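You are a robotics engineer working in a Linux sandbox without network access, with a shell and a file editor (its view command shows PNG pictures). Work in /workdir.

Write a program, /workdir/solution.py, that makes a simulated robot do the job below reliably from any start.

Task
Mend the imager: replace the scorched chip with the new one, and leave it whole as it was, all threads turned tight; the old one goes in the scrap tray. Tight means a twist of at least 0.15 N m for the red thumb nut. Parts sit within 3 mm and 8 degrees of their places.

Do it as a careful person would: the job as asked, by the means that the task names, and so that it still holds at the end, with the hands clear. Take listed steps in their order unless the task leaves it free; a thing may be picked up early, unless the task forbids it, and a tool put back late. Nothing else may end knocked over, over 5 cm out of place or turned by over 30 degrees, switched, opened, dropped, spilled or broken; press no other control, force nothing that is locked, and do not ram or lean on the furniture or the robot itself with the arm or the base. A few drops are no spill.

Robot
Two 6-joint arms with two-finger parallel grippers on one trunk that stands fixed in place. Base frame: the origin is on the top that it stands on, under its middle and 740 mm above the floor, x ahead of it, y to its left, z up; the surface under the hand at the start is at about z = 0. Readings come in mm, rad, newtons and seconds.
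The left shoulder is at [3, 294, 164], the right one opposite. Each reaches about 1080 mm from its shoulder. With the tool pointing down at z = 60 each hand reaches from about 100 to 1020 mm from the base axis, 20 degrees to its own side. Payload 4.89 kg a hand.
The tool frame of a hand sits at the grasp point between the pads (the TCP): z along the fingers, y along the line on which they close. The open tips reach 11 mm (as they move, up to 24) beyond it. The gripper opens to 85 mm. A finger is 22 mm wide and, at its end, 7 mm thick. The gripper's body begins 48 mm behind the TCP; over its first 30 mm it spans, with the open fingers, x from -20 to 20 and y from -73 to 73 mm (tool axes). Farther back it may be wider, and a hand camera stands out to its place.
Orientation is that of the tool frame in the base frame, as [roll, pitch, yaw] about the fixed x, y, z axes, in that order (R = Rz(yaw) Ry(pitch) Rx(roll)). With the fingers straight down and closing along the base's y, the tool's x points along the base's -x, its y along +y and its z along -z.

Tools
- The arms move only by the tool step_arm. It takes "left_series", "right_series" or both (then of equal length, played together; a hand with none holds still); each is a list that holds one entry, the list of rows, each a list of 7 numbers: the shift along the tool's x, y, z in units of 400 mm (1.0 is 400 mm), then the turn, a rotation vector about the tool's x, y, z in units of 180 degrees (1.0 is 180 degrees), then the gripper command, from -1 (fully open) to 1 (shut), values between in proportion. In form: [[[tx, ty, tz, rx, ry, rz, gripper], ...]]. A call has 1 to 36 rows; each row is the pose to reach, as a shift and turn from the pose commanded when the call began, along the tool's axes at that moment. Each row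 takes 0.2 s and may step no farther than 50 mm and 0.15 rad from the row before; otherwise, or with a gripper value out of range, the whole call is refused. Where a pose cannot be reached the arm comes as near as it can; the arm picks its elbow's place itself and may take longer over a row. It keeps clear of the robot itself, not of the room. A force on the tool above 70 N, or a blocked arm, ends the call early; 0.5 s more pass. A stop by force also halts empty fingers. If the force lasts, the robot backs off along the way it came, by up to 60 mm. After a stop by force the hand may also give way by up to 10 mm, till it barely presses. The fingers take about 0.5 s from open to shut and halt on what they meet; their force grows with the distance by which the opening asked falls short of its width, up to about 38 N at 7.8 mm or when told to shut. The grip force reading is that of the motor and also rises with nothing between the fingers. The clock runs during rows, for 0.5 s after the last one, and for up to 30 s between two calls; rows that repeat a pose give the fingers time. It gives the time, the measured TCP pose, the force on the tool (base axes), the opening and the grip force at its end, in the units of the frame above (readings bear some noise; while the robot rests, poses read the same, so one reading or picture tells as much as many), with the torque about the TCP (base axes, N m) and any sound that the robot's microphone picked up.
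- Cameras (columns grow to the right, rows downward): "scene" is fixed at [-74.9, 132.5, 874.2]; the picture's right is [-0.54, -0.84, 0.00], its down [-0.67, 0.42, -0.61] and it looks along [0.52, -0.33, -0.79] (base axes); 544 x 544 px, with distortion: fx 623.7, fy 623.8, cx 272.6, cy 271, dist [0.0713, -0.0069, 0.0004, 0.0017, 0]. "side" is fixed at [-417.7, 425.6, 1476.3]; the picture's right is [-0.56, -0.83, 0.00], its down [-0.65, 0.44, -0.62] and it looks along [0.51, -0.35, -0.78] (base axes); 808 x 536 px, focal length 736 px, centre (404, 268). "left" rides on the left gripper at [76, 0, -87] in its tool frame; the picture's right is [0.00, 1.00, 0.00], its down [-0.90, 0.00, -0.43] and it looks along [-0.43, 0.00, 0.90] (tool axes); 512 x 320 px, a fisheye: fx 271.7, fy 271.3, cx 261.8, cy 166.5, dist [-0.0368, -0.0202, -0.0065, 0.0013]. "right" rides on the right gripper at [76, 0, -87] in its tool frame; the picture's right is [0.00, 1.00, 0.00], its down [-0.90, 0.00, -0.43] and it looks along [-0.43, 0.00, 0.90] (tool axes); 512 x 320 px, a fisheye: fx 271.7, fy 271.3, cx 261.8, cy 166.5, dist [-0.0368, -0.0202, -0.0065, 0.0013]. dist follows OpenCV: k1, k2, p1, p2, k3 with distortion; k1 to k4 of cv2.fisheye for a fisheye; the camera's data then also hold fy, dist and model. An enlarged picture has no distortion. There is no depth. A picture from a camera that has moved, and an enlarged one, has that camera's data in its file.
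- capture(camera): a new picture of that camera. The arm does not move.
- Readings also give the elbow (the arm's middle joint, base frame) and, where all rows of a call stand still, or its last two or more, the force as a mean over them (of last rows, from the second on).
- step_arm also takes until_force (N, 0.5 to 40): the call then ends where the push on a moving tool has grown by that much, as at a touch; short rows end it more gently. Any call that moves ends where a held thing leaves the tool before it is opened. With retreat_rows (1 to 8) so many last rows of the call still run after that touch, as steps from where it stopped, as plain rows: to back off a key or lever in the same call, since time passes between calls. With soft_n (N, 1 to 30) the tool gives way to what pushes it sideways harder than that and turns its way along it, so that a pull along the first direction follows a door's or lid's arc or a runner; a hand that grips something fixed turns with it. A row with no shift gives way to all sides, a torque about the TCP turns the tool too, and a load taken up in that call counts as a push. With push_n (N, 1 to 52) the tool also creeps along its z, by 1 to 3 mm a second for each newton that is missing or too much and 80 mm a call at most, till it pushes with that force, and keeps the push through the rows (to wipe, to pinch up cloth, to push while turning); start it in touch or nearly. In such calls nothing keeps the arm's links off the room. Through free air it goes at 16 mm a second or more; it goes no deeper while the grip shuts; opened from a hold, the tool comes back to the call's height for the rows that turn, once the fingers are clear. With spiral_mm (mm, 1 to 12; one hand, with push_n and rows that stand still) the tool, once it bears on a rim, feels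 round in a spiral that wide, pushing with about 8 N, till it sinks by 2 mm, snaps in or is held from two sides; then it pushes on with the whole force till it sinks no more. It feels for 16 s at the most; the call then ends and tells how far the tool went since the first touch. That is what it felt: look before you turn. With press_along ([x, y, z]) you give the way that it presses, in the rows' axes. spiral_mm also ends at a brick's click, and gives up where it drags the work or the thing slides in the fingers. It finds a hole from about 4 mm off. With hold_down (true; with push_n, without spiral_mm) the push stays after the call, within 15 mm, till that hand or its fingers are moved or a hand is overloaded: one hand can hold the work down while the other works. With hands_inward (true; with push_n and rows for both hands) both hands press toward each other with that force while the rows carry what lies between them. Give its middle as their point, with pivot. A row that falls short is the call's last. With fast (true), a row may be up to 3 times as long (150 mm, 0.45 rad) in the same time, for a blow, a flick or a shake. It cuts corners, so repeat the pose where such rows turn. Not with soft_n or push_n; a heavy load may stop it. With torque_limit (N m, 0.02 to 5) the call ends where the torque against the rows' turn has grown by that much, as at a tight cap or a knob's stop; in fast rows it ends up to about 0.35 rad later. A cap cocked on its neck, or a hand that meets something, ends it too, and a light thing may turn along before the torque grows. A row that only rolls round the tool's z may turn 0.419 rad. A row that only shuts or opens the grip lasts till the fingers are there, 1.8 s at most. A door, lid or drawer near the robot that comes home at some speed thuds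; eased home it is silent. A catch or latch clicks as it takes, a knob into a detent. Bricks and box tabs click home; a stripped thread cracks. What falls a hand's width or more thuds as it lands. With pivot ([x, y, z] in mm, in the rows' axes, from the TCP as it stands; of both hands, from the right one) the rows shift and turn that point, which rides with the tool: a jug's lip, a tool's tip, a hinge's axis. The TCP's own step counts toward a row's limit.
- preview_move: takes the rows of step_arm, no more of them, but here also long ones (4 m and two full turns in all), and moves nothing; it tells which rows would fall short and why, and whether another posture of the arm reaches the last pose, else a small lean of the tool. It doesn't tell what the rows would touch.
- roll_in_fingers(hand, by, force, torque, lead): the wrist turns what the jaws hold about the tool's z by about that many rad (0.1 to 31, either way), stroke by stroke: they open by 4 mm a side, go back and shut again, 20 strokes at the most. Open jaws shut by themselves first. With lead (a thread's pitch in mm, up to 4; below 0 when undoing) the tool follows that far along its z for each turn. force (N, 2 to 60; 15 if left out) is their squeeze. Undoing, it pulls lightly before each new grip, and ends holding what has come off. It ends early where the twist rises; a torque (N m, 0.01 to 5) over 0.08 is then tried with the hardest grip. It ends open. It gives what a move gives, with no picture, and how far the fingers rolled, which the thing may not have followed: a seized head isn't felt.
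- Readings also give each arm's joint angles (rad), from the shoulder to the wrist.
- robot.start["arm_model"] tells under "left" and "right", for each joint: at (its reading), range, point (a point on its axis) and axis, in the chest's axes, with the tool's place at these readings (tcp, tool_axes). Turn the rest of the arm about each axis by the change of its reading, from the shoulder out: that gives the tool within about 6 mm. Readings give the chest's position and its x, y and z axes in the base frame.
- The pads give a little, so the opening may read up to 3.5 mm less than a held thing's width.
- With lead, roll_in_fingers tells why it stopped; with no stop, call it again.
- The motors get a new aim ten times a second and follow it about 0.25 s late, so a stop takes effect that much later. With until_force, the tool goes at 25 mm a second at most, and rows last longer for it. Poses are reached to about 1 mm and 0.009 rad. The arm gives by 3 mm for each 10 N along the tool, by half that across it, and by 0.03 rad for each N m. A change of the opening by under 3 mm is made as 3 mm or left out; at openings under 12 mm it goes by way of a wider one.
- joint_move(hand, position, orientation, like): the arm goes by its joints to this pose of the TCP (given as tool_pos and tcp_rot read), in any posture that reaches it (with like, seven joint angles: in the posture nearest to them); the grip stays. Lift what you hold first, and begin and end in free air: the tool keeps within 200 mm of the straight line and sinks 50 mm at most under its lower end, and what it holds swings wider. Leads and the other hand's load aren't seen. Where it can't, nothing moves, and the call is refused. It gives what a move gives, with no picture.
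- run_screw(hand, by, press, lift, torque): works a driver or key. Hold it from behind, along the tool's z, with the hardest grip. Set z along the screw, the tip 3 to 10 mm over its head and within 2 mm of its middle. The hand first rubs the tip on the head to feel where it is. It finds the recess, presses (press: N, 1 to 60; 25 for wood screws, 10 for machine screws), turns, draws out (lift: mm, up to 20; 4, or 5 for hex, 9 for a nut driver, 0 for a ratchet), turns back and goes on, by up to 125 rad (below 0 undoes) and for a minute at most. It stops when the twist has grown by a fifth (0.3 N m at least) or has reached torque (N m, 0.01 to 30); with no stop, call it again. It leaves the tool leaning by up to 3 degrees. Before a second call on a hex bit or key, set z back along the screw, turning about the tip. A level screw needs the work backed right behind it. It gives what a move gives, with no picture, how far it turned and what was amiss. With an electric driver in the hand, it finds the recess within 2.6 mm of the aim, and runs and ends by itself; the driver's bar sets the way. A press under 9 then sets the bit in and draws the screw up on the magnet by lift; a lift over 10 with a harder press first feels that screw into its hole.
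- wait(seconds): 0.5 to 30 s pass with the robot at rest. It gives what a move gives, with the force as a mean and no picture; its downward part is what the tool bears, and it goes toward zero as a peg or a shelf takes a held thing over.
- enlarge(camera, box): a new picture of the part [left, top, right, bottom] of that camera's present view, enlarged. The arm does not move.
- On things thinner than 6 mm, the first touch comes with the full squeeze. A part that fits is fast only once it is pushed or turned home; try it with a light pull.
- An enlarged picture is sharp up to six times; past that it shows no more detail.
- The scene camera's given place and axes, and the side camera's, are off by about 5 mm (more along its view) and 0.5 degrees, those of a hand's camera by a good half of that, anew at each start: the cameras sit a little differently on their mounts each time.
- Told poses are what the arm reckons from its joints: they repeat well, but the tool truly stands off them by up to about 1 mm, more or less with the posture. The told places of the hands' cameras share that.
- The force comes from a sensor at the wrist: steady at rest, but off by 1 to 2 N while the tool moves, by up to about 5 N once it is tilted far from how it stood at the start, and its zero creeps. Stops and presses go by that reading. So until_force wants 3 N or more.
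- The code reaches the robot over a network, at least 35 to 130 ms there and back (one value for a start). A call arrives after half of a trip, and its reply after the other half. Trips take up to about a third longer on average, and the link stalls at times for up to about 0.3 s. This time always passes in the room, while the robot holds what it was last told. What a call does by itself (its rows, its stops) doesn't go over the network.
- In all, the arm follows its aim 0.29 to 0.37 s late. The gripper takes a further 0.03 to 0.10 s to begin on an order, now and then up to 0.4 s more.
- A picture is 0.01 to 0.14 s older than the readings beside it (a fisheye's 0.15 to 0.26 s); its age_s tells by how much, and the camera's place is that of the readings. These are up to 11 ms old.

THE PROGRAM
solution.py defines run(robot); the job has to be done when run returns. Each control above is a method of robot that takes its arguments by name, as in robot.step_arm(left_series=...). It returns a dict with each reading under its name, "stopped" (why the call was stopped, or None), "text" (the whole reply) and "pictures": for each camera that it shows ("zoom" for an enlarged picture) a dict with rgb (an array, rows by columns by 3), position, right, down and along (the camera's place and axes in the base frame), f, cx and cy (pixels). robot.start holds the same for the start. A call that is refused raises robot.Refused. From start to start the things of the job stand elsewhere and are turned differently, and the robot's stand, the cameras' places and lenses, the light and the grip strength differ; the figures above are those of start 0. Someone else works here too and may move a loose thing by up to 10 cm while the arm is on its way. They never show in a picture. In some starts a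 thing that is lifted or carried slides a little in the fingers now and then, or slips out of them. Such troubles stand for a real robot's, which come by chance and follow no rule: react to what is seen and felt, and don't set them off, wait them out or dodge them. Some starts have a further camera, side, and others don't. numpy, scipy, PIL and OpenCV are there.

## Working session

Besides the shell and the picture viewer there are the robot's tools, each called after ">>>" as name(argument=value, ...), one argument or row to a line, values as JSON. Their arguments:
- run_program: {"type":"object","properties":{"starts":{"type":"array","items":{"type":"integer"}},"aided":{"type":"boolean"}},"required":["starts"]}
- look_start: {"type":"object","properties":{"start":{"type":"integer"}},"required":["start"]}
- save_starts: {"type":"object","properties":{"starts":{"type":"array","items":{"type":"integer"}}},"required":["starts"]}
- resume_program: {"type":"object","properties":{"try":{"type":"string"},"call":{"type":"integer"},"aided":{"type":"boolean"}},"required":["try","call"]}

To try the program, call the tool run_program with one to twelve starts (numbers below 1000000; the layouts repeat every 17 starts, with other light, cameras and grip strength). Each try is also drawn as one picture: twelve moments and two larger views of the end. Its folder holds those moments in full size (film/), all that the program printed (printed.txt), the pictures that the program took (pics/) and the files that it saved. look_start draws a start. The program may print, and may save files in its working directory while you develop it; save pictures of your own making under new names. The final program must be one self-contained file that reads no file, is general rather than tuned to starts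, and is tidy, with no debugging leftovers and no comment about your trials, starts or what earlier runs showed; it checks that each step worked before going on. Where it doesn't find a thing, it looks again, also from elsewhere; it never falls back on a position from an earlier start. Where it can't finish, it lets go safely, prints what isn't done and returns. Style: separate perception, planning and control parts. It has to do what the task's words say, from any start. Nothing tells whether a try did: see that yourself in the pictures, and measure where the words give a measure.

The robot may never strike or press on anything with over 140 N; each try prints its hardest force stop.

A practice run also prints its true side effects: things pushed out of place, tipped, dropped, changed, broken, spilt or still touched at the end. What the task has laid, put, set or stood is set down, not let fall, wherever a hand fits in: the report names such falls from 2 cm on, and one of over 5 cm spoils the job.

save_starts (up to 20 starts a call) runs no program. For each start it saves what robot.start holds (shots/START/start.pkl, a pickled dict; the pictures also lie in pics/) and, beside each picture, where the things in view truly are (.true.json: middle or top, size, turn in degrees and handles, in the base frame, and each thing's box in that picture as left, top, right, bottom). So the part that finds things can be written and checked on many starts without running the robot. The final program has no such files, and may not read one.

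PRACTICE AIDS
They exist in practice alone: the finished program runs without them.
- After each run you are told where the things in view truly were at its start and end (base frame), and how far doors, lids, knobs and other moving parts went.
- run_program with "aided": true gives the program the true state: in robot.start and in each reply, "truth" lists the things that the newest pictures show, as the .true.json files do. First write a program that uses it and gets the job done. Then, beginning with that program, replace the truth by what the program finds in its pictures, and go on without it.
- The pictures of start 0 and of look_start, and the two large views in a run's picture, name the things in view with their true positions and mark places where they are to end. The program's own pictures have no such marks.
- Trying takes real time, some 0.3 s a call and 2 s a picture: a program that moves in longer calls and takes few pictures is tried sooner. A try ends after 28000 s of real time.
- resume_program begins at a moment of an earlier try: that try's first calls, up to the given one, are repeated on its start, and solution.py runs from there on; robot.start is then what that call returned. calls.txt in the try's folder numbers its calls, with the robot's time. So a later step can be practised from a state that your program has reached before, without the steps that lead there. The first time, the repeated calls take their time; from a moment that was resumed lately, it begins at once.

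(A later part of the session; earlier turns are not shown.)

```bash
cd /workdir && cat src/00_head* src/10_geometry* src/20_things* 
```

```text
"""Mend the imager: swap its scorched chip for the new one and put it together again.

The right hand does the work and looks with its own camera. Each part is found in pictures,
carried, and looked at again where it was put; a step that did not work is done anew.
"""

import itertools
from contextlib import contextmanager, suppress
from dataclasses import dataclass, field
from functools import cache, cached_property

import cv2
import numpy as np
from numpy.linalg import inv, norm
from scipy import ndimage
from scipy.spatial.transform import Rotation


class Mishap(Exception):
    """A step went wrong in a way that another attempt may put right."""


class Cramped(Mishap):
    """The arm was in its own way."""


class Failure(Exception):
    """The job cannot be carried on."""


# --------------------------------------------------------------------------------------
# Geometry: poses are 4 x 4 matrices, lengths are mm, angles are rad
# --------------------------------------------------------------------------------------

UP = np.array([0.0, 0.0, 1.0])


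def unit(vector):
    return np.asarray(vector, float) / norm(vector)


def pose(place=(0, 0, 0), turn=(0, 0, 0)):
    """A pose from a place and either a rotation vector or a rotation matrix."""
    matrix = np.eye(4)
    turn = np.asarray(turn, float)
    matrix[:3, :3] = turn if turn.ndim == 2 else cv2.Rodrigues(turn)[0]
    matrix[:3, 3] = place
    return matrix


def level(x, y, z, yaw):
    return pose((x, y, z), (0, 0, yaw))


def raised(matrix, by):
    return pose(by * UP) @ matrix


def apply(matrix, points):
    return np.asarray(points, float) @ matrix[:3, :3].T + matrix[:3, 3]


def yaw_of(matrix):
    return np.arctan2(matrix[1, 0], matrix[0, 0])


def turn_of(matrix):
    return Rotation.from_matrix(matrix[:3, :3]).as_rotvec()


def angle_between(first, second):
    return np.arccos(np.clip(np.dot(first, second), -1, 1))


def difference(first, second):
    """How far two poses are apart, and by what angle."""
    step = inv(first) @ second
    return norm(step[:3, 3]), norm(turn_of(step))


def moved(matrix, frame, by):
    """A pose shifted along and turned about the axes of another frame."""
    return frame @ pose(by[:3], by[3:]) @ inv(frame) @ matrix


def directions(count):
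    """Unit vectors that are spread evenly over all directions."""
    height = np.linspace(1, -1, count)
    angle, radius = np.pi * (3 - np.sqrt(5)) * np.arange(count), np.sqrt(1 - height ** 2)
    return np.column_stack([radius * np.cos(angle), radius * np.sin(angle), height])


class Shape:
    """A rigid body made of boxes and upright drums, with the edges that a camera can see.

    A box is (x, y, length, width, bottom, top) and a drum is (x, y, radius, bottom, top).
    Rings (x, y, z, radius) and frames (x, y, z, length, width) are outlines on level faces.
    Blocks are boxes that take up room but have no edges of their own.
    """

    SPACING = 1.5
    SIDES = directions(90)

    def __init__(self, boxes=(), drums=(), rings=(), frames=(), blocks=()):
        self.boxes = [(np.array([x - l / 2, y - w / 2, z0]), np.array([x + l / 2, y + w / 2, z1]))
                      for x, y, l, w, z0, z1 in [*boxes, *blocks]]
        self.drums = list(drums)
        self.pieces = [np.array(list(itertools.product(*zip(low, high)))) for low, high in self.boxes]
        rims = [np.vstack([self._ring(x, y, z, r) for z in (z0, z1)]) for x, y, r, z0, z1 in drums]
        self.pieces += [rim[:, :3] for rim in rims]
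        self.corners = np.vstack(self.pieces)
        self.centre = (self.corners.min(0) + self.corners.max(0)) / 2
        self.radius = norm(self.corners - self.centre, axis=1).max()
        lines = rims + [self._ring(*ring) for ring in rings]
        for x, y, z, l, w in [*frames, *((x, y, z, l, w) for x, y, l, w, z0, z1 in boxes for z in (z0, z1))]:
            corners = [(x + i * l / 2, y + j * w / 2, z) for i, j in ((1, 1), (-1, 1), (-1, -1), (1, -1))]
            lines += [self._line(corners[k - 1], corners[k]) for k in range(4)]
        lines += [self._line((x + i * l / 2, y + j * w / 2, z0), (x + i * l / 2, y + j * w / 2, z1))
                  for x, y, l, w, z0, z1 in boxes if z1 - z0 > 4 for i in (1, -1) for j in (1, -1)]
        self.lines = np.vstack(lines)
        self.outline = self.lines[::1 + len(self.lines) // 100, :3]

    def _line(self, start, end):
        start, end = np.array(start, float), np.array(end, float)
        count = max(1, round(norm(end - start) / self.SPACING))
        share = (np.arange(count)[:, None] + 0.5) / count
        return np.hstack([start + share * (end - start), np.tile(unit(end - start), (count, 1))])

    def _ring(self, x, y, z, radius):
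        angle = np.linspace(0, 2 * np.pi, max(20, round(2 * np.pi * radius / self.SPACING)), endpoint=False)
        cos, sin, flat = np.cos(angle), np.sin(angle), np.zeros_like(angle)
        return np.column_stack([x + radius * cos, y + radius * sin, flat + z, -sin, cos, flat])

    def hides(self, points, eye, margin=-0.15):
        """Which points this shape, grown by the margin, hides from the eye (all in its own frame)."""
        ray = eye - points
        ray[np.abs(ray) < 1e-9] = 1e-9
        hidden = np.zeros(len(points), bool)
        for low, high in self.boxes:
            first, second = (low - margin - points) / ray, (high + margin - points) / ray
            enter, leave = np.minimum(first, second).max(1), np.maximum(first, second).min(1)
            hidden |= np.maximum(enter, 0) < np.minimum(leave, 1)
        for x, y, radius, bottom, top in self.drums:
            offset = points[:, :2] - (x, y)
            square = (ray[:, :2] ** 2).sum(1)
            middle = -(offset * ray[:, :2]).sum(1) / square
            half = np.sqrt(np.maximum(middle ** 2 - ((offset ** 2).sum(1) - (radius + margin) ** 2) / square, 0))
            first, second = (bottom - margin - points[:, 2]) / ray[:, 2], (top + margin - points[:, 2]) / ray[:, 2]
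            enter = np.maximum(middle - half, np.minimum(first, second))
            leave = np.minimum(middle + half, np.maximum(first, second))
            hidden |= np.maximum(enter, 0) < np.minimum(leave, 1)
        return hidden

    def contains(self, points):
        return self.hides(points, points + 1e-3, margin=-1)

    def edges_seen_from(self, eye):
        """Rows of a point on a visible edge and that edge's direction."""
        lines = [self.lines]
        for x, y, radius, bottom, top in self.drums:
            away = np.hypot(eye[0] - x, eye[1] - y)
            if away > 2 * radius:
                for side in (1, -1):
                    angle = np.arctan2(eye[1] - y, eye[0] - x) + side * np.arccos(radius / away)
                    limb = (x + radius * np.cos(angle), y + radius * np.sin(angle))
                    lines.append(self._line((*limb, bottom), (*limb, top)))
        lines = np.vstack(lines)
        return lines[~self.hides(lines[:, :3], eye)]

    @cached_property
    def sketches(self):
        """A few points of the visible edges, measured from the centre, as seen from each side."""
        seen = [self.edges_seen_from(self.centre + 300 * side) for side in self.SIDES]
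        sketches = np.array([lines[np.linspace(0, len(lines) - 1, 72).astype(int)] for lines in seen])
        sketches[..., :3] -= self.centre
        return sketches

    def resting(self, turn):
        """Its pose when it lies turned like that on the level z = 0, with its centre over the origin."""
        turned = pose(turn=turn)
        return pose((*-apply(turned, self.centre)[:2], -apply(turned, self.corners)[:, 2].min()), turn)

    def tipped(self, turn):
        """Its pose when it stands upright on the level z = 0 and is then tipped about a lower edge."""
        pivot = self.corners[apply(pose(turn=turn), self.corners)[:, 2].argmin()]
        return pose(pivot, turn) @ pose(-pivot)

    def turned_over(self, where):
        return where @ pose(self.centre, (np.pi, 0, 0)) @ pose(-self.centre)


def pieces_of(things):
    """The corners of the convex pieces of some (shape, pose) pairs, the lowest piece first."""
    return sorted((apply(where, piece) for shape, where in things for piece in shape.pieces),
                  key=lambda corners: corners[:, 2].max())


# --------------------------------------------------------------------------------------
# The things of the job, and the hand
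# --------------------------------------------------------------------------------------

STUD_X = 37.0
STUD_TOP = 94.5
NUT_ON_STUD = 5.0  # how far above its seat a nut rests before its thread has caught
PITCH = 0.8
TRAY_FLOOR = 4.0
LOOSE_HEIGHT = 32.0  # no loose thing that someone may have moved stands taller
FULL_GAP = 85.0
CAMERA = (76, 0, -87)  # about where the hand camera is in the tool frame


@dataclass(frozen=True)
class Grip:
    """A way to hold a part: the point between the pads, and how far the fingertips reach past it."""

    pinch: tuple
    depth: float
    width: float
    turn: float
    seats: bool = True  # whether it holds the part steadily enough to fit it
    play: float = 16  # how much wider than the part the fingers open
    roll: float = 0  # a right angle for a hold by the top and bottom faces

    @property
    def opening(self):
        return self.width + self.play

    def fits(self, gap):
        """Whether fingers that have shut to this opening hold the part, and nothing else with it."""
        return -4 < gap - self.width < 2


SHUT = Grip((0, 0, 0), 0, 0, 0, play=0)


@dataclass(eq=False)
class Thing:
    """Something to be found or moved. Its pose is where it was last seen or put, if that is known."""

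    name: str
    shape: Shape
    tone: tuple  # bounds of its redness, blueness and brightness, set against the table's
    skin: list  # points that show this tone from most sides
    grips: list = ()
    seat: np.ndarray = None  # its place in the imager
    lies: list = ()  # the turns in which it can lie other than upright
    round: bool = False
    reversible: bool = False  # it is the same upside down
    pose: np.ndarray = None
    rests: list = field(init=False)

    def __post_init__(self):
        self.skin = np.array(self.skin, float)
        self.rests = [self.shape.resting(turn) for turn in [(0, 0, 0), *self.lies]]

    @property
    def centre(self):
        return apply(self.pose, self.shape.centre)

    @property
    def halfway(self):
        """Poses to let it go in if the hand cannot set it upright: so tipped that it falls upright, or a nut lying."""
        if self.round:
            return [self.rests[1] @ level(0, 0, 0, k * np.pi / 6) for k in range(12)]
        return [self.shape.tipped(side * np.array(turn)) for side in (1, -1) for turn in ((0.9, 0, 0), (0, 1.33, 0))]

    def apart(self, first, second):
        """How far its centre is in one pose from where it is in another."""
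        return norm(apply(first, self.shape.centre) - apply(second, self.shape.centre))

    def alike(self, where, reference):
        """Of the poses that look the same as the given one, that which is turned most like the reference."""
        if self.round:
            back = where[:3, :3].T @ reference[:3, :3]
            return where @ level(0, 0, 0, np.arctan2(back[1, 0] - back[0, 1], back[0, 0] + back[1, 1]))
        if self.reversible and where[2, 2] < 0:
            where = self.shape.turned_over(where)
        return min((where, where @ level(0, 0, 0, np.pi)), key=lambda same: difference(same, reference)[1])


def mirrored(x, y, *rest):
    return [(i * x, j * y, *rest) for i in (1, -1) for j in (1, -1)]


def at_studs(*rest):
    return [(STUD_X, 0, *rest), (-STUD_X, 0, *rest)]


def lattice(xs, ys, zs):
    return list(itertools.product(xs, ys, zs))


def grips(pinch, depth, width, turns=(0, np.pi), seats=True, roll=0):
    return [Grip(pinch, depth, width, turn, seats, play, roll) for play in (16, 7) for turn in turns]


def end_grips(x, z, depth, width):
    return [grip for side in (1, -1) for grip in grips((side * x, 0, z), depth, width, seats=False)]


def face_grips(y, thickness):
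    return [grip for side in (1, -1)
            for grip in grips((0, side * y, thickness / 2), 4, thickness, seats=False, roll=np.pi / 2)]


def slab(width):
    return Shape(boxes=[(0, 0, 90, width, 0, 8)],
                 rings=[ring for z in (0, 8) for ring in (*at_studs(z, 3.25), (0, 0, z, 8))])


def chip(name, tone):
    return Thing(name, Shape(boxes=[(0, 0, 41.4, 31.4, 0, 9.7)], frames=[(0, 0, 9.8, 22, 13), (0, 0, 0, 24, 16)]),
                 tone, lattice((-16.5, 16.5), (-9, 0, 9), (7,)) + lattice((-5, 5), (-12, 12), (7,)),
                 grips((0, 0, 6), 3, 32) + grips((0, 0, 6), 3, 42, (np.pi / 2, -np.pi / 2), seats=False)
                 + face_grips(11, 10),
                 pose(52 * UP), [(np.pi / 2, 0, 0), (-np.pi / 2, 0, 0), (0, np.pi / 2, 0), (np.pi, 0, 0)])


def nut(side):
    return Thing("thumb nut", Shape(drums=[(0, 0, 11.25, 22, 32), (0, 0, 5.1, 3, 22), (0, 0, 7.45, 0, 3)],
                                    rings=[(0, 0, 0, 2.67), (0, 0, 32, 2.67)]),
                 RED, lattice((-5, 5), (-5, 5), (27,)) + lattice((0,), (0,), (2, 7, 12, 17)),
                 grips((0, 0, 27), 6, 22, np.arange(12) * np.pi / 6), pose((side * STUD_X, 0, 85)),
                 [(0, 1.4, 0), (np.pi, 0, 0)], round=True)


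RED = ((0.76, -0.45, -3), (4, 0.3, 1.5))
BASE_PLATE, BODY, LENS = (0, 0, 170, 100, 0, 6.5), (0, 0, 108, 70, 8, 49), (0, -60, 38, 50, 10, 50)
CHAMFERED = [(0, 0, 167, 97, 6.5, 8), (0, 0, 102, 64, 49, 52)]
CONNECTORS = [(0, 23.5, 56, 8, 2, 13), (0, -23.5, 56, 8, 2, 13)]


class Kit:
    """All things of the job."""

    def __init__(self):
        self.whole = Thing(
            "imager", Shape(boxes=[BASE_PLATE, BODY, (0, 0, 112, 56, 70, 72), (0, 0, 92, 34, 80, 85)],
                            drums=at_studs(11.25, 107, 117)),
            RED, [(side * STUD_X + x, y, 113) for side in (1, -1) for x in (-4, 4) for y in (-4, 4)])
        self.housing = Thing(
            "housing", Shape(boxes=[BASE_PLATE, BODY, *mirrored(23.4, 14.85, 2.2, 9, 52, 55.3),
                                    *mirrored(19.9, 18.35, 9, 2.2, 52, 55.3)],
                             drums=at_studs(4.5, 52, 59.3) + at_studs(2.45, 59.3, STUD_TOP),
                             rings=mirrored(76.4, 40.4, 8.5, 3), blocks=[*CHAMFERED, LENS],
                             frames=[(0, 0, 8, 167, 97), (0, 0, 52, 102, 64), (0, 0, 52, 24, 16)]), (), [])
        self.tray = Thing(
            "scrap tray", Shape(frames=[(0, 0, 0, 130, 100), (0, 0, 25, 130, 100), (0, 0, 25, 123, 93),
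                                        (0, 0, TRAY_FLOOR, 123, 93)],
                                blocks=[(0, 0, 130, 100, 0, TRAY_FLOOR)]
                                + [(side * 63, 0, 3, 99, 0, 25) for side in (1, -1)]
                                + [(0, side * 48, 129, 3, 0, 25) for side in (1, -1)]),
            ((0.36, -3, -1.4), (0.9, -0.33, 1)), lattice((-52, -20, 20, 52), (-37, 37), (12,)))
        self.old_chip = chip("scorched chip", ((0.42, -0.42, -2), (0.8, -0.05, -0.08)))
        self.new_chip = chip("new chip", ((0.2, -0.36, -0.36), (0.58, 0.09, 2)))
        self.frame = Thing("contact frame", slab(36), ((0.38, -0.72, -1.1), (0.77, -0.22, 1)),
                           lattice((-28, -16, 16, 28), (-11, 11), (4,)),
                           grips((0, 0, 5), 3.5, 36) + end_grips(34, 5, 3.5, 36) + face_grips(13, 8),
                           pose(62 * UP), [(np.pi / 2, 0, 0), (0, np.pi / 2, 0)])
        self.board = Thing(
            "driver board", Shape(boxes=[(0, 0, 112, 56, 0, 2), *CONNECTORS, *mirrored(44, 21, 11, 9, 2, 3.4)],
                                  rings=[*at_studs(2, 3.25), (0, 0, 2, 8)],
                                  frames=[(0, side * 23.5, 13, 50, 3) for side in (1, -1)]),
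            ((-0.7, -0.9, -2), (0.19, -0.17, 0.4)), lattice((-48, -28, -16, 16, 28, 48), (-8, 8), (1,)),
            grips((0, 0, 7), 4.8, 55) + face_grips(23.5, 13), pose(70 * UP), [(np.pi, 0, 0)])
        self.plate = Thing("backing plate", slab(28), ((-0.36, 0.21, -2), (0.36, 0.9, 0.6)),
                           lattice((-28, -16, 16, 28), (-8, 8), (4,)),
                           grips((0, 0, 5), 3, 28) + end_grips(44, 5, 1.7, 28) + face_grips(9, 8),
                           pose(72 * UP), [(np.pi / 2, 0, 0), (0, np.pi / 2, 0)], reversible=True)
        self.cooler = Thing(
            "cooler", Shape(boxes=[(0, 0, 92, 34, 0, 5), *((k * 4.55, 0, 1.5, 34, 5, 20) for k in range(-4, 5))],
                            rings=at_studs(0, 3.25) + at_studs(5, 3.25)),
            ((0.21, -0.18, -0.9), (0.54, 0.14, 2)), lattice((-42, -28, 28, 42), (-10, 10), (3,)),
            grips((0, 0, 12), 6.7, 34) + face_grips(9, 20), pose(80 * UP), [(np.pi, 0, 0), (np.pi / 2, 0, 0)])
        self.nuts = [nut(1), nut(-1)]
        self.stack = [self.frame, self.board, self.plate, self.cooler]
        self.padded = [self.new_chip, self.frame]
        self.built_in = [self.old_chip, *self.stack, *self.nuts]
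        self.all = [self.housing, self.tray, self.new_chip, *self.built_in]

    def assemble(self, imager):
        """Take the imager to stand whole at a pose."""
        self.housing.pose = imager
        for part in self.built_in:
            part.pose = self.seat_of(part)

    def seat_of(self, part):
        return self.housing.pose @ part.seat

    def placed(self, but=None):
        """The (shape, pose) pairs of the things whose places are known."""
        return [(thing.shape, thing.pose) for thing in self.all if thing is not but and thing.pose is not None]


def tip_reach(gap):
    """How far the fingertips stand beyond the TCP at an opening."""
    return np.sqrt(57.1 ** 2 - (gap / 2 - 5) ** 2) - 32.2


def fingers(gap):
    """The boxes of the fingers, their links and the palm at an opening, in the tool frame."""
    tip = tip_reach(gap)
    return [(0, 0, 44, 130, -80, -42)] + [box for side in (1, -1) for box in (
        (0, side * (gap / 2 + 4), 22, 8, tip - 38, tip),
        (0, side * (gap / 2 + 10), 24, 8, tip - 38, tip - 12),
        (0, side * (gap / 2 + 16), 38, 30, tip - 70, tip - 36))]


@cache
def hand_points(gap):
    """Points on the outline of the whole hand, with its camera and wrist, in the tool frame."""
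    body = Shape(boxes=[(0, 0, 40, 146, -80, -48), (80, 0, 44, 40, -125, -78), (-45, 0, 24, 50, -125, -80)],
                 drums=[(0, 0, 42, -140, -80), (0, 0, 42, -200, -170), (0, 0, 65, -300, -230)])
    return np.vstack([Shape(boxes=fingers(gap)).lines[::2, :3], body.lines[::7, :3]])
```

```bash
cd /workdir && cat src/30_view* src/33_ground* src/35_fit* 
```

```text
# --------------------------------------------------------------------------------------
# Perception: pictures
# --------------------------------------------------------------------------------------

TABLE_TONE = ((-0.2, -0.15, -9), (0.155, 0.145, 9))
GREY = 0.37  # the redness of grey, set against the table's
BEARINGS = 8


def sample(image, pixels):
    pixels = np.asarray(pixels, np.float32)
    return cv2.remap(image, pixels[..., 0], pixels[..., 1], cv2.INTER_LINEAR).astype(float)


def tone_of(rgb):
    """Redness, blueness and brightness, set against the table's so that the light drops out; and how dim that is."""
    red, green, blue = cv2.split(np.log(rgb + 14))
    tone = np.dstack([red - green, blue - green, green])
    table = (tone[..., 0] < -0.15) & (np.abs(tone[..., 1]) < 0.25)
    light = np.median(tone[table | ~table.any()], axis=0)
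    return np.float16(tone - light), np.clip(1.3 * (4.4 - light[2]), 0, 1.2)


class View:
    """An undistorted picture of the hand camera, with where the hand stood and how wide it was open."""

    def __init__(self, picture, tool, gap, mount):
        self.rgb = picture["rgb"]
        self.focal = picture["f"]
        self.centre = np.array([picture["cx"], picture["cy"]])
        self.size = np.array(self.rgb.shape[1::-1])
        axes = np.column_stack([picture["right"], picture["down"], picture["along"]])
        self.told = pose(picture["position"], Rotation.from_matrix(axes).as_matrix())
        self.hand = (Shape(boxes=fingers(gap)), tool)
        self.remount(mount)
        smooth = self.blurred(0.9)
        self.slopes = [np.int16(cv2.Sobel(smooth, cv2.CV_32F, 1 - k, k, scale=8).round()) for k in (0, 1)]
        self.grain = max(16, np.median(norm(np.dstack(self.slopes).astype(np.float32), axis=2)))
        self.tone, self.dimness = tone_of(self.blurred(1.3))

    def blurred(self, by):
        return cv2.GaussianBlur(self.rgb.astype(np.float32), (0, 0), by)

    def remount(self, mount):
        """Correct the camera's told pose by how it truly sits on its mount."""
        self.camera = self.told @ mount
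        self.eye = self.camera[:3, 3]

    def project(self, points):
        seen = (points - self.eye) @ self.camera[:3, :3]
        return self.focal * seen[..., :2] / np.maximum(seen[..., 2:], 1.0) + self.centre

    def cells(self, points):
        """The row and column that show each point; those outside of the picture fall on its border."""
        pixels = np.clip(self.project(points) + 0.5, 0, self.size - 1).astype(int)
        return pixels[..., 1], pixels[..., 0]

    def screen(self, things):
        """For each pixel, the height below which some (shape, pose) pairs may hide what lies there."""
        heights = np.full(self.rgb.shape[:2], -np.inf, np.float32)
        for piece in pieces_of(things):
            outline = cv2.convexHull(self.project(piece).astype(np.int32))
            cv2.fillConvexPoly(heights, outline, float(piece[:, 2].max()))
        return heights

    @cached_property
    def open(self):
        """Which pixels lie inside the border and beside the fingers."""
        return np.pad(np.isinf(self.screen([self.hand]))[2:-2, 2:-2], 2)

    def tinted(self, bounds, deepened=True):
        """Which pixels have a tone. In dim light sheen washes out the things' colours, so deepened ones count too."""
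        tone = np.float32(self.tone)
        within = cv2.inRange(tone, *bounds)
        if deepened and self.dimness:
            within |= cv2.inRange(tone + np.float32(self.dimness * (tone * (1, 1, 0) - (GREY, 0, 0.5))), *bounds)
        return (within > 0) & self.open

    @cached_property
    def edge_distances(self):
        """For each bearing, how far each pixel is from an edge that runs that way."""
        edges = cv2.Canny(*self.slopes, 1.5 * self.grain, 3 * self.grain, L2gradient=True) > 0
        by_x, by_y = np.float32(self.slopes)
        doubled = np.arctan2(-2 * (by_x * by_y).sum(2), (by_y ** 2 - by_x ** 2).sum(2))
        runs = [edges & (np.cos(doubled - 2 * np.pi * k / BEARINGS) > 0.78) for k in range(BEARINGS)]
        return np.uint8([cv2.distanceTransform(np.uint8(~run), cv2.DIST_L2, 3).clip(0, 255).round() for run in runs])

    def shows(self, points, others=()):
        """Which points are in the picture, hidden neither by the hand nor by other (shape, pose) pairs."""
        pixels = self.project(points)
        shown = ((pixels > 3) & (pixels < self.size - 4)).all(1)
        for shape, where in [self.hand, *others]:
            back = inv(where)
            shown[shown] = ~shape.hides(apply(back, points[shown]), apply(back, self.eye), margin=0.4)
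        return shown

    def match(self, shape, where, reach, others=()):
        """Seek each visible edge of a shape in the picture, up to so many pixels to either side.

        Gives the edge points (shape frame), their normals in the picture, where along these the
        picture's edge lies, how far that is from the shape's edge, and its clearness (0 to 1).
        """
        lines = shape.edges_seen_from(apply(inv(where), self.eye))
        points, ways = np.hsplit(lines[self.shows(apply(where, lines[:, :3]), others)], 2)
        if not len(points):
            return points, np.zeros((0, 2)), np.zeros(0), np.zeros(0), np.zeros(0)
        pixels = self.project(apply(where, points))
        along = self.project(apply(where, points + 0.1 * ways)) - pixels
        normals = along[:, ::-1] * (1, -1) / np.maximum(norm(along, axis=1, keepdims=True), 1e-9)
        steps = np.arange(-reach - 0.5, reach + 0.51, 0.5)
        probes = pixels[:, None] + steps[:, None] * normals[:, None]
        by_x, by_y = (sample(slope, probes) for slope in self.slopes)
        nx, ny = normals[:, 0, None, None], normals[:, 1, None, None]
        across, askew = ((by_x * nx + by_y * ny) ** 2).sum(2), ((by_x * ny - by_y * nx) ** 2).sum(2)
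        strength = np.sqrt(np.maximum(across - 3 * askew, 0))
        before, here, after = strength[:, :-2], strength[:, 1:-1], strength[:, 2:]
        clear = (here >= before) * (here > after) * here ** 2 / (here ** 2 + (3 * self.grain) ** 2)
        merit = clear * here ** 0.25 * np.exp(-(steps[1:-1] / reach) ** 2)
        best = (np.arange(len(points)), merit.argmax(1))
        bend = np.minimum(before[best] - 2 * here[best] + after[best], -1e-6)
        offsets = steps[1:-1][best[1]] + np.clip(0.25 * (before[best] - after[best]) / bend, -0.25, 0.25)
        return points, normals, (pixels * normals).sum(1) + offsets, offsets, clear[best]


# --------------------------------------------------------------------------------------
# Perception: a map of heights
# --------------------------------------------------------------------------------------

CELL = 2.0
MAP_CORNER = np.array([-150.0, -800.0])
MAP_SIZE = (500, 560)
MAP = np.dstack([*(np.indices(MAP_SIZE) * CELL + MAP_CORNER[:, None, None]), np.zeros(MAP_SIZE)])


def under(grid, points):
    """What a map holds below each point."""
    index = np.clip((points[..., :2] - MAP_CORNER) / CELL + 0.5, 0, np.array(MAP_SIZE) - 1).astype(int)
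    return grid[index[..., 0], index[..., 1]]


def overlap(heights, points):
    """How far some points would have to rise to be clear; below zero if they are."""
    return (under(heights, points) - points[..., 2]).max(-1)


def distance_from(place):
    return norm(MAP[..., :2] - place[:2], axis=2)


def distance_to(mask):
    return cv2.distanceTransform((~mask).astype(np.uint8), cv2.DIST_L2, 5) * CELL


def widened(heights, margin):
    width = 1 + 2 * round(margin / CELL)
    return cv2.dilate(heights, cv2.getStructuringElement(cv2.MORPH_ELLIPSE, (width, width)))


def heights_of(things):
    """A map of the tops of some (shape, pose) pairs."""
    heights = np.zeros(MAP_SIZE, np.float32)
    for piece in pieces_of(things):
        outline = np.round(16 * (piece[:, 1::-1] - MAP_CORNER[::-1]) / CELL).astype(np.int32)
        cv2.fillConvexPoly(heights, cv2.convexHull(outline), float(piece[:, 2].max()), shift=4)
    return heights


class Ground:
    """Where the table has been seen bare, and how high to reckon with whatever else stands on it."""

    TALLEST = 280

    def __init__(self, arm_base):
        self.trunk, self.shoulder = distance_from(np.zeros(2)) < 45, distance_from(arm_base) < 70
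        self.ceiling = np.where(self.shoulder, 90, self.TALLEST).astype(np.float32)
        self.barred = np.zeros(MAP_SIZE, bool)
        self.tall = self.trunk | self.shoulder
        self.strange = np.zeros(MAP_SIZE, np.float32)

    def carve(self, view):
        """Nothing reaches up into a line of sight that ends on the bare table."""
        table = ndimage.binary_opening(view.tinted(TABLE_TONE, deepened=False), iterations=2)
        near = distance_from(view.eye) < 1.5 * view.eye[2]
        for height in range(0, self.TALLEST, 12):
            cells = near & (self.ceiling > height)
            self.ceiling[cells] = np.where(table[view.cells(MAP[cells] + height * UP)], height, self.ceiling[cells])

    def learn(self, views, things):
        """Take in some views. What is neither table nor a known thing is low if it is narrow, and tall if wide."""
        for view in views:
            self.carve(view)
        self.ceiling[distance_to(heights_of(things) > 0) < 5] = 0
        self.ceiling[self.trunk] = self.TALLEST
        taken = ndimage.binary_opening(self.ceiling > 0, iterations=3, border_value=1) | self.shoulder
        self.tall = taken & (distance_to(distance_to(~taken) > 42) < 60) | self.trunk
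        self.strange = np.where(self.tall, self.ceiling, np.float32(11) * taken)

    @property
    def low(self):
        """Where the things of the job may be."""
        return distance_to(self.tall) > 12

    def nearest_wall(self, place):
        """The nearest spot that no look has yet shown to be anything but a wall."""
        away = np.where((self.strange == self.TALLEST) & ~self.trunk, distance_from(place), np.inf)
        return MAP[np.unravel_index(away.argmin(), MAP_SIZE)]

    def bar(self, place, radius):
        """Put nothing more where something unseen was in the way."""
        self.barred |= distance_from(place) < radius

    def heights(self, things):
        return np.maximum(self.strange, heights_of(things))


# --------------------------------------------------------------------------------------
# Perception: finding things in pictures
# --------------------------------------------------------------------------------------

ANY_WAY = (3, 3, 3, 0.1, 0.1, 0.1)
LEVEL = (3, 3, 1e-3, 1e-5, 1e-5, 0.1)
IN_FINGERS = (3, 0.4, 2, 0.01, 0.06, 0.01)


def adjust(views, things, spread, others=(), reaches=(6, 4, 3, 2)):
    """Find the numbers that best lay shapes on the edges in the views.

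    things(numbers) gives the (shape, pose) pairs; spread tells how far each number may well be from 0.
    """
    spread = np.asarray(spread, float)
    scaled = np.zeros(len(spread))
    for reach in reaches:
        placed = things(scaled * spread)
        matches = [(k, view, view.match(*thing, reach, [*others, *placed[:k], *placed[k + 1:]]))
                   for view in views for k, thing in enumerate(placed)]

        def misses(trial):
            tried = things(trial * spread)
            return np.concatenate([(view.project(apply(tried[k][1], points)) * normals).sum(1) - goal
                                   for k, view, (points, normals, goal, _, _) in matches])

        clear = np.concatenate([match[4] for _, _, match in matches])
        for _ in range(3):
            miss = misses(scaled)
            slopes = np.column_stack([(misses(scaled + step) - miss) / 1e-2 for step in 1e-2 * np.eye(len(spread))])
            weights = 0.3 * clear / (1 + (miss / (0.3 * reach)) ** 2)
            scaled -= np.linalg.solve(slopes.T @ (weights[:, None] * slopes) + np.eye(len(spread)),
                                      slopes.T @ (weights * miss) + scaled)
    return scaled * spread


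def agreement(views, shape, where, others=()):
    """The share of a shape's visible edges that the views bear out: less if most are hidden, more in dim light."""
    matches = [view.match(shape, where, 2, others) for view in views]
    merit = np.concatenate([clear * (np.abs(offsets) < 1.6) for _, _, _, offsets, clear in matches])
    facing = sum(len(shape.edges_seen_from(apply(inv(where), view.eye))) for view in views)
    return merit.sum() / max(len(merit), 0.7 * facing) * (1 + 0.17 * np.mean([view.dimness for view in views]))


def tint(views, thing, where, others=()):
    """The share of a thing's visible skin that has its tone."""
    points = apply(where, thing.skin)
    tinted = np.concatenate([view.tinted(thing.tone)[view.cells(points[view.shows(points, others)])]
                             for view in views])
    return tinted.mean() if len(tinted) else 0.5


def attitude(thing, ups):
    """How likely a thing is to lie with such directions of its own upward: best upright, or else on a flat side."""
    ups = np.asarray(ups)[..., None, :]
    if thing.round:
        ups = np.stack([-np.hypot(ups[..., 0], ups[..., 1]), 0 * ups[..., 1], ups[..., 2]], -1)
    elif thing.reversible:
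        ups = np.abs(ups)
    rests = np.array([rest[2, :3] for rest in thing.rests])
    off = angle_between((ups * rests).sum(-1), 1)
    return ((1 - 0.2 * np.tanh(off / 0.5) ** 2) * (0.92 + 0.08 * rests[:, 2])).max(-1)


def soundness(thing, where, others):
    """A thing neither lies inside others nor floats higher than something unknown below could hold it."""
    outline = apply(where, thing.shape.outline)
    core = outline + 2.5 * (apply(where, thing.shape.centre) - outline) / thing.shape.radius
    inside = core[:, 2] < -1.5
    for shape, there in others:
        inside |= shape.contains(apply(inv(there), core))
    floating = -overlap(widened(heights_of(others), 2), outline)
    return 1 / (1 + (inside.mean() / 0.2) ** 2) / (1 + (max(0, floating - 11) / 10) ** 2)


@dataclass
class Sighting:
    pose: np.ndarray
    merit: float


def refine(views, thing, guess, spread, others=(), axes=np.eye(3)):
    """Lay a thing on the views from a close guess, letting it shift along and turn about the given axes."""
    frame = pose(apply(guess, thing.shape.centre), axes)
    by = adjust(views, lambda trial: [(thing.shape, moved(guess, frame, trial))], spread, others)
    where = moved(guess, frame, by)
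    return Sighting(where, agreement(views, thing.shape, where, others))


def find_lying(views, thing, guess, others, spread=ANY_WAY):
    """Refine a guess at a thing that lies somewhere, and weigh its tone and how well it could lie so."""
    seen = refine(views, thing, guess, spread if thing.grips else LEVEL, others)
    seen.merit *= min(1, 0.3 + 1.2 * tint(views, thing, seen.pose, others))
    seen.merit *= attitude(thing, seen.pose[2, :3]) * soundness(thing, seen.pose, others)
    return seen


class Swarm:
    """Many rough guesses at a thing's pose, which are weighed all at once."""

    def __init__(self, views, thing, turns, centres, others=(), support=None):
        self.views, self.thing, self.turns, self.centres, self.support = views, thing, turns, centres, support
        self.priors = np.ones(len(centres))
        self.tints = [cv2.GaussianBlur(view.tinted(thing.tone).astype(np.float32), (0, 0), 1.5) for view in views]
        self.screens = [np.where(view.open, view.screen(others) - 4, np.inf) for view in views]

    def _placed(self, offsets):
        return offsets @ self.turns.transpose(0, 2, 1) + self.centres[:, None]

    def weigh(self, slack):
        """Sort the guesses by how near their edges lie to the pictures', and by how they cover the thing's tone."""
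        shape = self.thing.shape
        skin = self._placed(self.thing.skin - shape.centre)
        outline = self._placed(shape.outline - shape.centre)
        around = self._placed(1.7 * (shape.outline[::4] - shape.centre))
        hits, counts = np.zeros((2, 3, len(self.centres)))
        for view, tinted, screen in zip(self.views, self.tints, self.screens):
            toward = view.eye - self.centres
            sketch = shape.sketches[((toward[:, None] @ self.turns)[:, 0] @ shape.SIDES.T).argmax(1)]
            edges = self._placed(sketch[..., :3])
            along = view.project(self._placed(sketch[..., :3] + sketch[..., 3:])) - view.project(edges)
            bearing = np.round(np.arctan2(along[..., 1], along[..., 0]) * BEARINGS / np.pi).astype(int) % BEARINGS
            leeway = 0.7 + slack * view.focal / norm(toward, axis=1, keepdims=True)
            for k, points in enumerate((edges, skin, around)):
                cells = view.cells(points)
                shown = points[..., 2] > screen[cells]
                found = tinted[cells] if k else 1 / (1 + (view.edge_distances[(bearing, *cells)] / leeway) ** 2)
                hits[k] += (shown * found).mean(1)
                counts[k] += shown.mean(1)
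        on_edges, on_skin, on_around = hits / (counts + 0.4)
        priors = 1 - 0.6 * on_around ** 2
        if self.support is not None:
            priors *= plausibility(outline, self.support, 4 + 2 * slack)
        order = np.argsort(-on_edges * (0.25 + on_skin) * priors * attitude(self.thing, self.turns[:, 2]))
        self.turns, self.centres, self.priors = self.turns[order], self.centres[order], priors[order]

    def leaders(self, count, apart, turned):
        """The best guesses that differ from all better ones by so many mm or such an angle, half at most in a spot."""
        free, chosen = np.ones(len(self.centres), bool), []
        while free.any() and len(chosen) < count:
            k = free.argmax()
            chosen.append(k)
            away = norm(self.centres - self.centres[k], axis=1)
            cosines = np.einsum("nij,ij->nj", self.turns, self.turns[k])
            same = (away < apart) & (cosines[:, 2] > np.cos(turned))
            if not self.thing.round:
                same &= np.abs(cosines[:, 0]) > np.cos(turned)
            free &= ~same & (away > 30 if (away[chosen] < 30).sum() >= count / 2 else True)
        return chosen

    def breed(self, count, slack, spread, random):
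        """Replace the guesses by the leading ones and scattered copies of them."""
        turned = slack / self.thing.shape.radius
        parents = self.leaders(count, 2 * slack, min(3 * turned, 0.6))
        scatter = random.normal(size=(30, len(parents), 6)) * random.random((30, 1, 1)) * (np.array(spread) > 0.01)
        scatter[0] = 0
        scatter, parents = scatter.reshape(-1, 6), np.tile(parents, 30)
        self.centres = self.centres[parents] + slack * scatter[:, :3]
        self.turns = Rotation.from_rotvec(1.5 * turned * scatter[:, 3:]).as_matrix() @ self.turns[parents]

    def pose(self, index):
        return pose(self.centres[index], self.turns[index]) @ pose(-self.thing.shape.centre)


def plausibility(outlines, support, slack):
    """A thing neither floats nor lies inside others, and is likelier low than high."""
    clearance = outlines[..., 2] - under(support, outlines)
    amiss = np.maximum(clearance.min(-1), 0) + np.maximum(-np.median(clearance, axis=-1), 0)
    return 1 / (1 + (amiss / slack) ** 2) / (1 + outlines[..., 2].min(-1) / 500)


def likely_centres(views, thing, others, support, region):
    """Points in a region where the centre of a thing could be, and how well its tone shows round each."""
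    spots = MAP[::2, ::2][region[::2, ::2]]
    tops = under(widened(support, min(thing.shape.radius / 2, 25)), spots)
    lying = [apply(rest, thing.shape.centre)[2] for rest in thing.rests]
    centres = np.vstack([spots[z < tops + max(lying) + 3] + z * UP for z in np.arange(min(lying), 135, 6)])
    centres = centres[centres[:, 2] > under(support, centres)]
    reach = norm(thing.skin - thing.shape.centre, axis=1).min()
    hits = count = 0
    for view in views:
        width = 3 + 2 * int(reach * view.focal / view.eye[2])
        tinted = cv2.morphologyEx(view.tinted(thing.tone).astype(np.uint8), cv2.MORPH_OPEN, np.ones((3, 3)))
        cells = view.cells(centres)
        shown = view.open[cells] * (centres[:, 2] > view.screen(others)[cells]).astype(float)
        hits += shown * cv2.dilate(tinted, np.ones((width, width)))[cells]
        count += shown
    return centres, (hits / (count + 0.5)) ** 6 / (1 + (centres[:, 2] / 30) ** 2)


def search(views, thing, others, region):
    """Sightings of a thing that lies in a region of the map, on the table or on others; the likeliest first."""
    spread = ANY_WAY if thing.grips else LEVEL
    support = widened(heights_of(others if thing.grips else []), 2)
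    centres, chances = likely_centres(views, thing, others, support, region)
    if not chances.sum():
        return []
    random, count = np.random.default_rng(0), 6000
    rests = random.choice([rest[:3, :3] for rest in thing.rests + thing.rests[:1] * 2], count)
    tilts = random.normal(size=(count, 3)) * random.choice([0, 0.15, 0.5], (count, 1)) * bool(thing.grips)
    yaws = random.uniform(-np.pi, np.pi, (count, 1)) * UP
    swarm = Swarm(views, thing, (Rotation.from_rotvec(tilts) * Rotation.from_rotvec(yaws)).as_matrix() @ rests,
                  centres[random.choice(len(centres), count, p=chances / chances.sum())], others, support)
    swarm.weigh(5)
    for parents, slack in ((120, 6), (80, 5), (50, 4), (40, 3), (30, 2.2), (24, 1.6), (20, 1.1)):
        swarm.breed(parents, slack, spread, random)
        swarm.weigh(0.6 * slack)
    leaders = swarm.leaders(10, 4, 0.25)
    sightings = [find_lying(views, thing, swarm.pose(k), others) for k in leaders]
    return [sightings[k] for k in np.argsort(-swarm.priors[leaders] * [seen.merit for seen in sightings])]


def find_in_hand(view, part, expected, pinch, others):
    """A held part may have slid along the pads and swung about the point where they pinch it."""
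    tool = view.hand[1]
    frame = pose(apply(expected, pinch), tool[:3, :3])
    guesses = np.array([moved(expected, frame, (x, 0, z, 0, swing, 0)) for x, z, swing in itertools.product(
        np.arange(-15, 15.1, 1.5), np.arange(-3, 12.1, 1.5), np.arange(-0.56, 0.57, 0.07))])
    swarm = Swarm([view], part, guesses[:, :3, :3], guesses[:, :3, :3] @ part.shape.centre + guesses[:, :3, 3])
    swarm.weigh(0.8)
    unmoved, *slid = [refine([view], part, guess, IN_FINGERS, others, tool[:3, :3])
                      for guess in [expected, *map(swarm.pose, swarm.leaders(8, 2.5, 0.12))]]
    best = max(slid, key=lambda seen: seen.merit)
    return best if best.merit > 1.08 * unmoved.merit else unmoved


def settled(views, thing, seen, others):
    """The sighting made level on the table or in the tray, if the views bear that out as well."""
    centre = apply(seen.pose, thing.shape.centre)
    for floor in (0, TRAY_FLOOR):
        if seen.pose[2, 2] > np.cos(0.2) and abs(centre[2] - floor - thing.shape.centre[2]) < 2.5:
            guess = level(*centre[:2], floor, yaw_of(seen.pose)) @ thing.rests[0]
            flat = find_lying(views, thing, guess, others, LEVEL)
            if flat.merit > 0.92 * seen.merit:
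                return flat
    return seen


def lens_forward(views, shape, imager):
    """The imager's outline looks the same from both sides; the front is where the dark lens covers the base plate."""
    def brightness(where):
        points = apply(where, lattice(range(-9, 10, 3), (-39, -43, -47), (8,)))
        shades = [float(view.tone[..., 2][view.cells(point)])
                  for view in views for point in points[view.shows(points, [(shape, where)])]]
        return np.mean(shades or [0])
    return min((imager, imager @ level(0, 0, 0, np.pi)), key=brightness)


def pad_ripple(views, shape, where, others):
    """How far the ripple of a row of 13 pads stands out of the grain on the top face; middling if that is hidden."""
    ripples = []
    for view, side in itertools.product(views, (1, -1)):
        row = apply(where, lattice(np.arange(-19.5, 19.5, 0.5), side * np.arange(12, 15), (2 * shape.centre[2],)))
        if unit(view.eye - row[0]) @ where[:3, 2] > 0.3 and view.shows(row, others).all():
            shades = sample(view.rgb, view.project(row.reshape(-1, 3, 3))).mean(1)
            waves = norm(np.fft.rfft((shades - shades.mean(0)).T * np.hanning(len(shades))), axis=0)
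            ripples.append(waves[13] / (np.median(waves[7:23]) + 5))
    return np.mean(ripples or [1.9])


def pads_on_top(views, shape, where, others):
    """The outline of a chip or of the frame is the same upside down; its top is the face with the pads."""
    return max((where, shape.turned_over(where)), key=lambda side: pad_ripple(views, shape, side, others))


def calibrate(views, things, imager, mount, reaches):
    """How the camera sits on its mount, and where the imager stands, from views round the latter."""
    def placed(numbers):
        for view in views:
            view.remount(mount @ pose(numbers[:3], numbers[3:6]))
        return [(shape, imager @ level(*numbers[6:8], 0, numbers[8]) @ seat) for shape, seat in things]

    numbers = adjust(views, placed, (2, 2, 2, 0.005, 0.005, 0.005, 3, 3, 0.03), reaches=reaches)
    placed(numbers)
    return mount @ pose(numbers[:3], numbers[3:6]), imager @ level(*numbers[6:8], 0, numbers[8])
```

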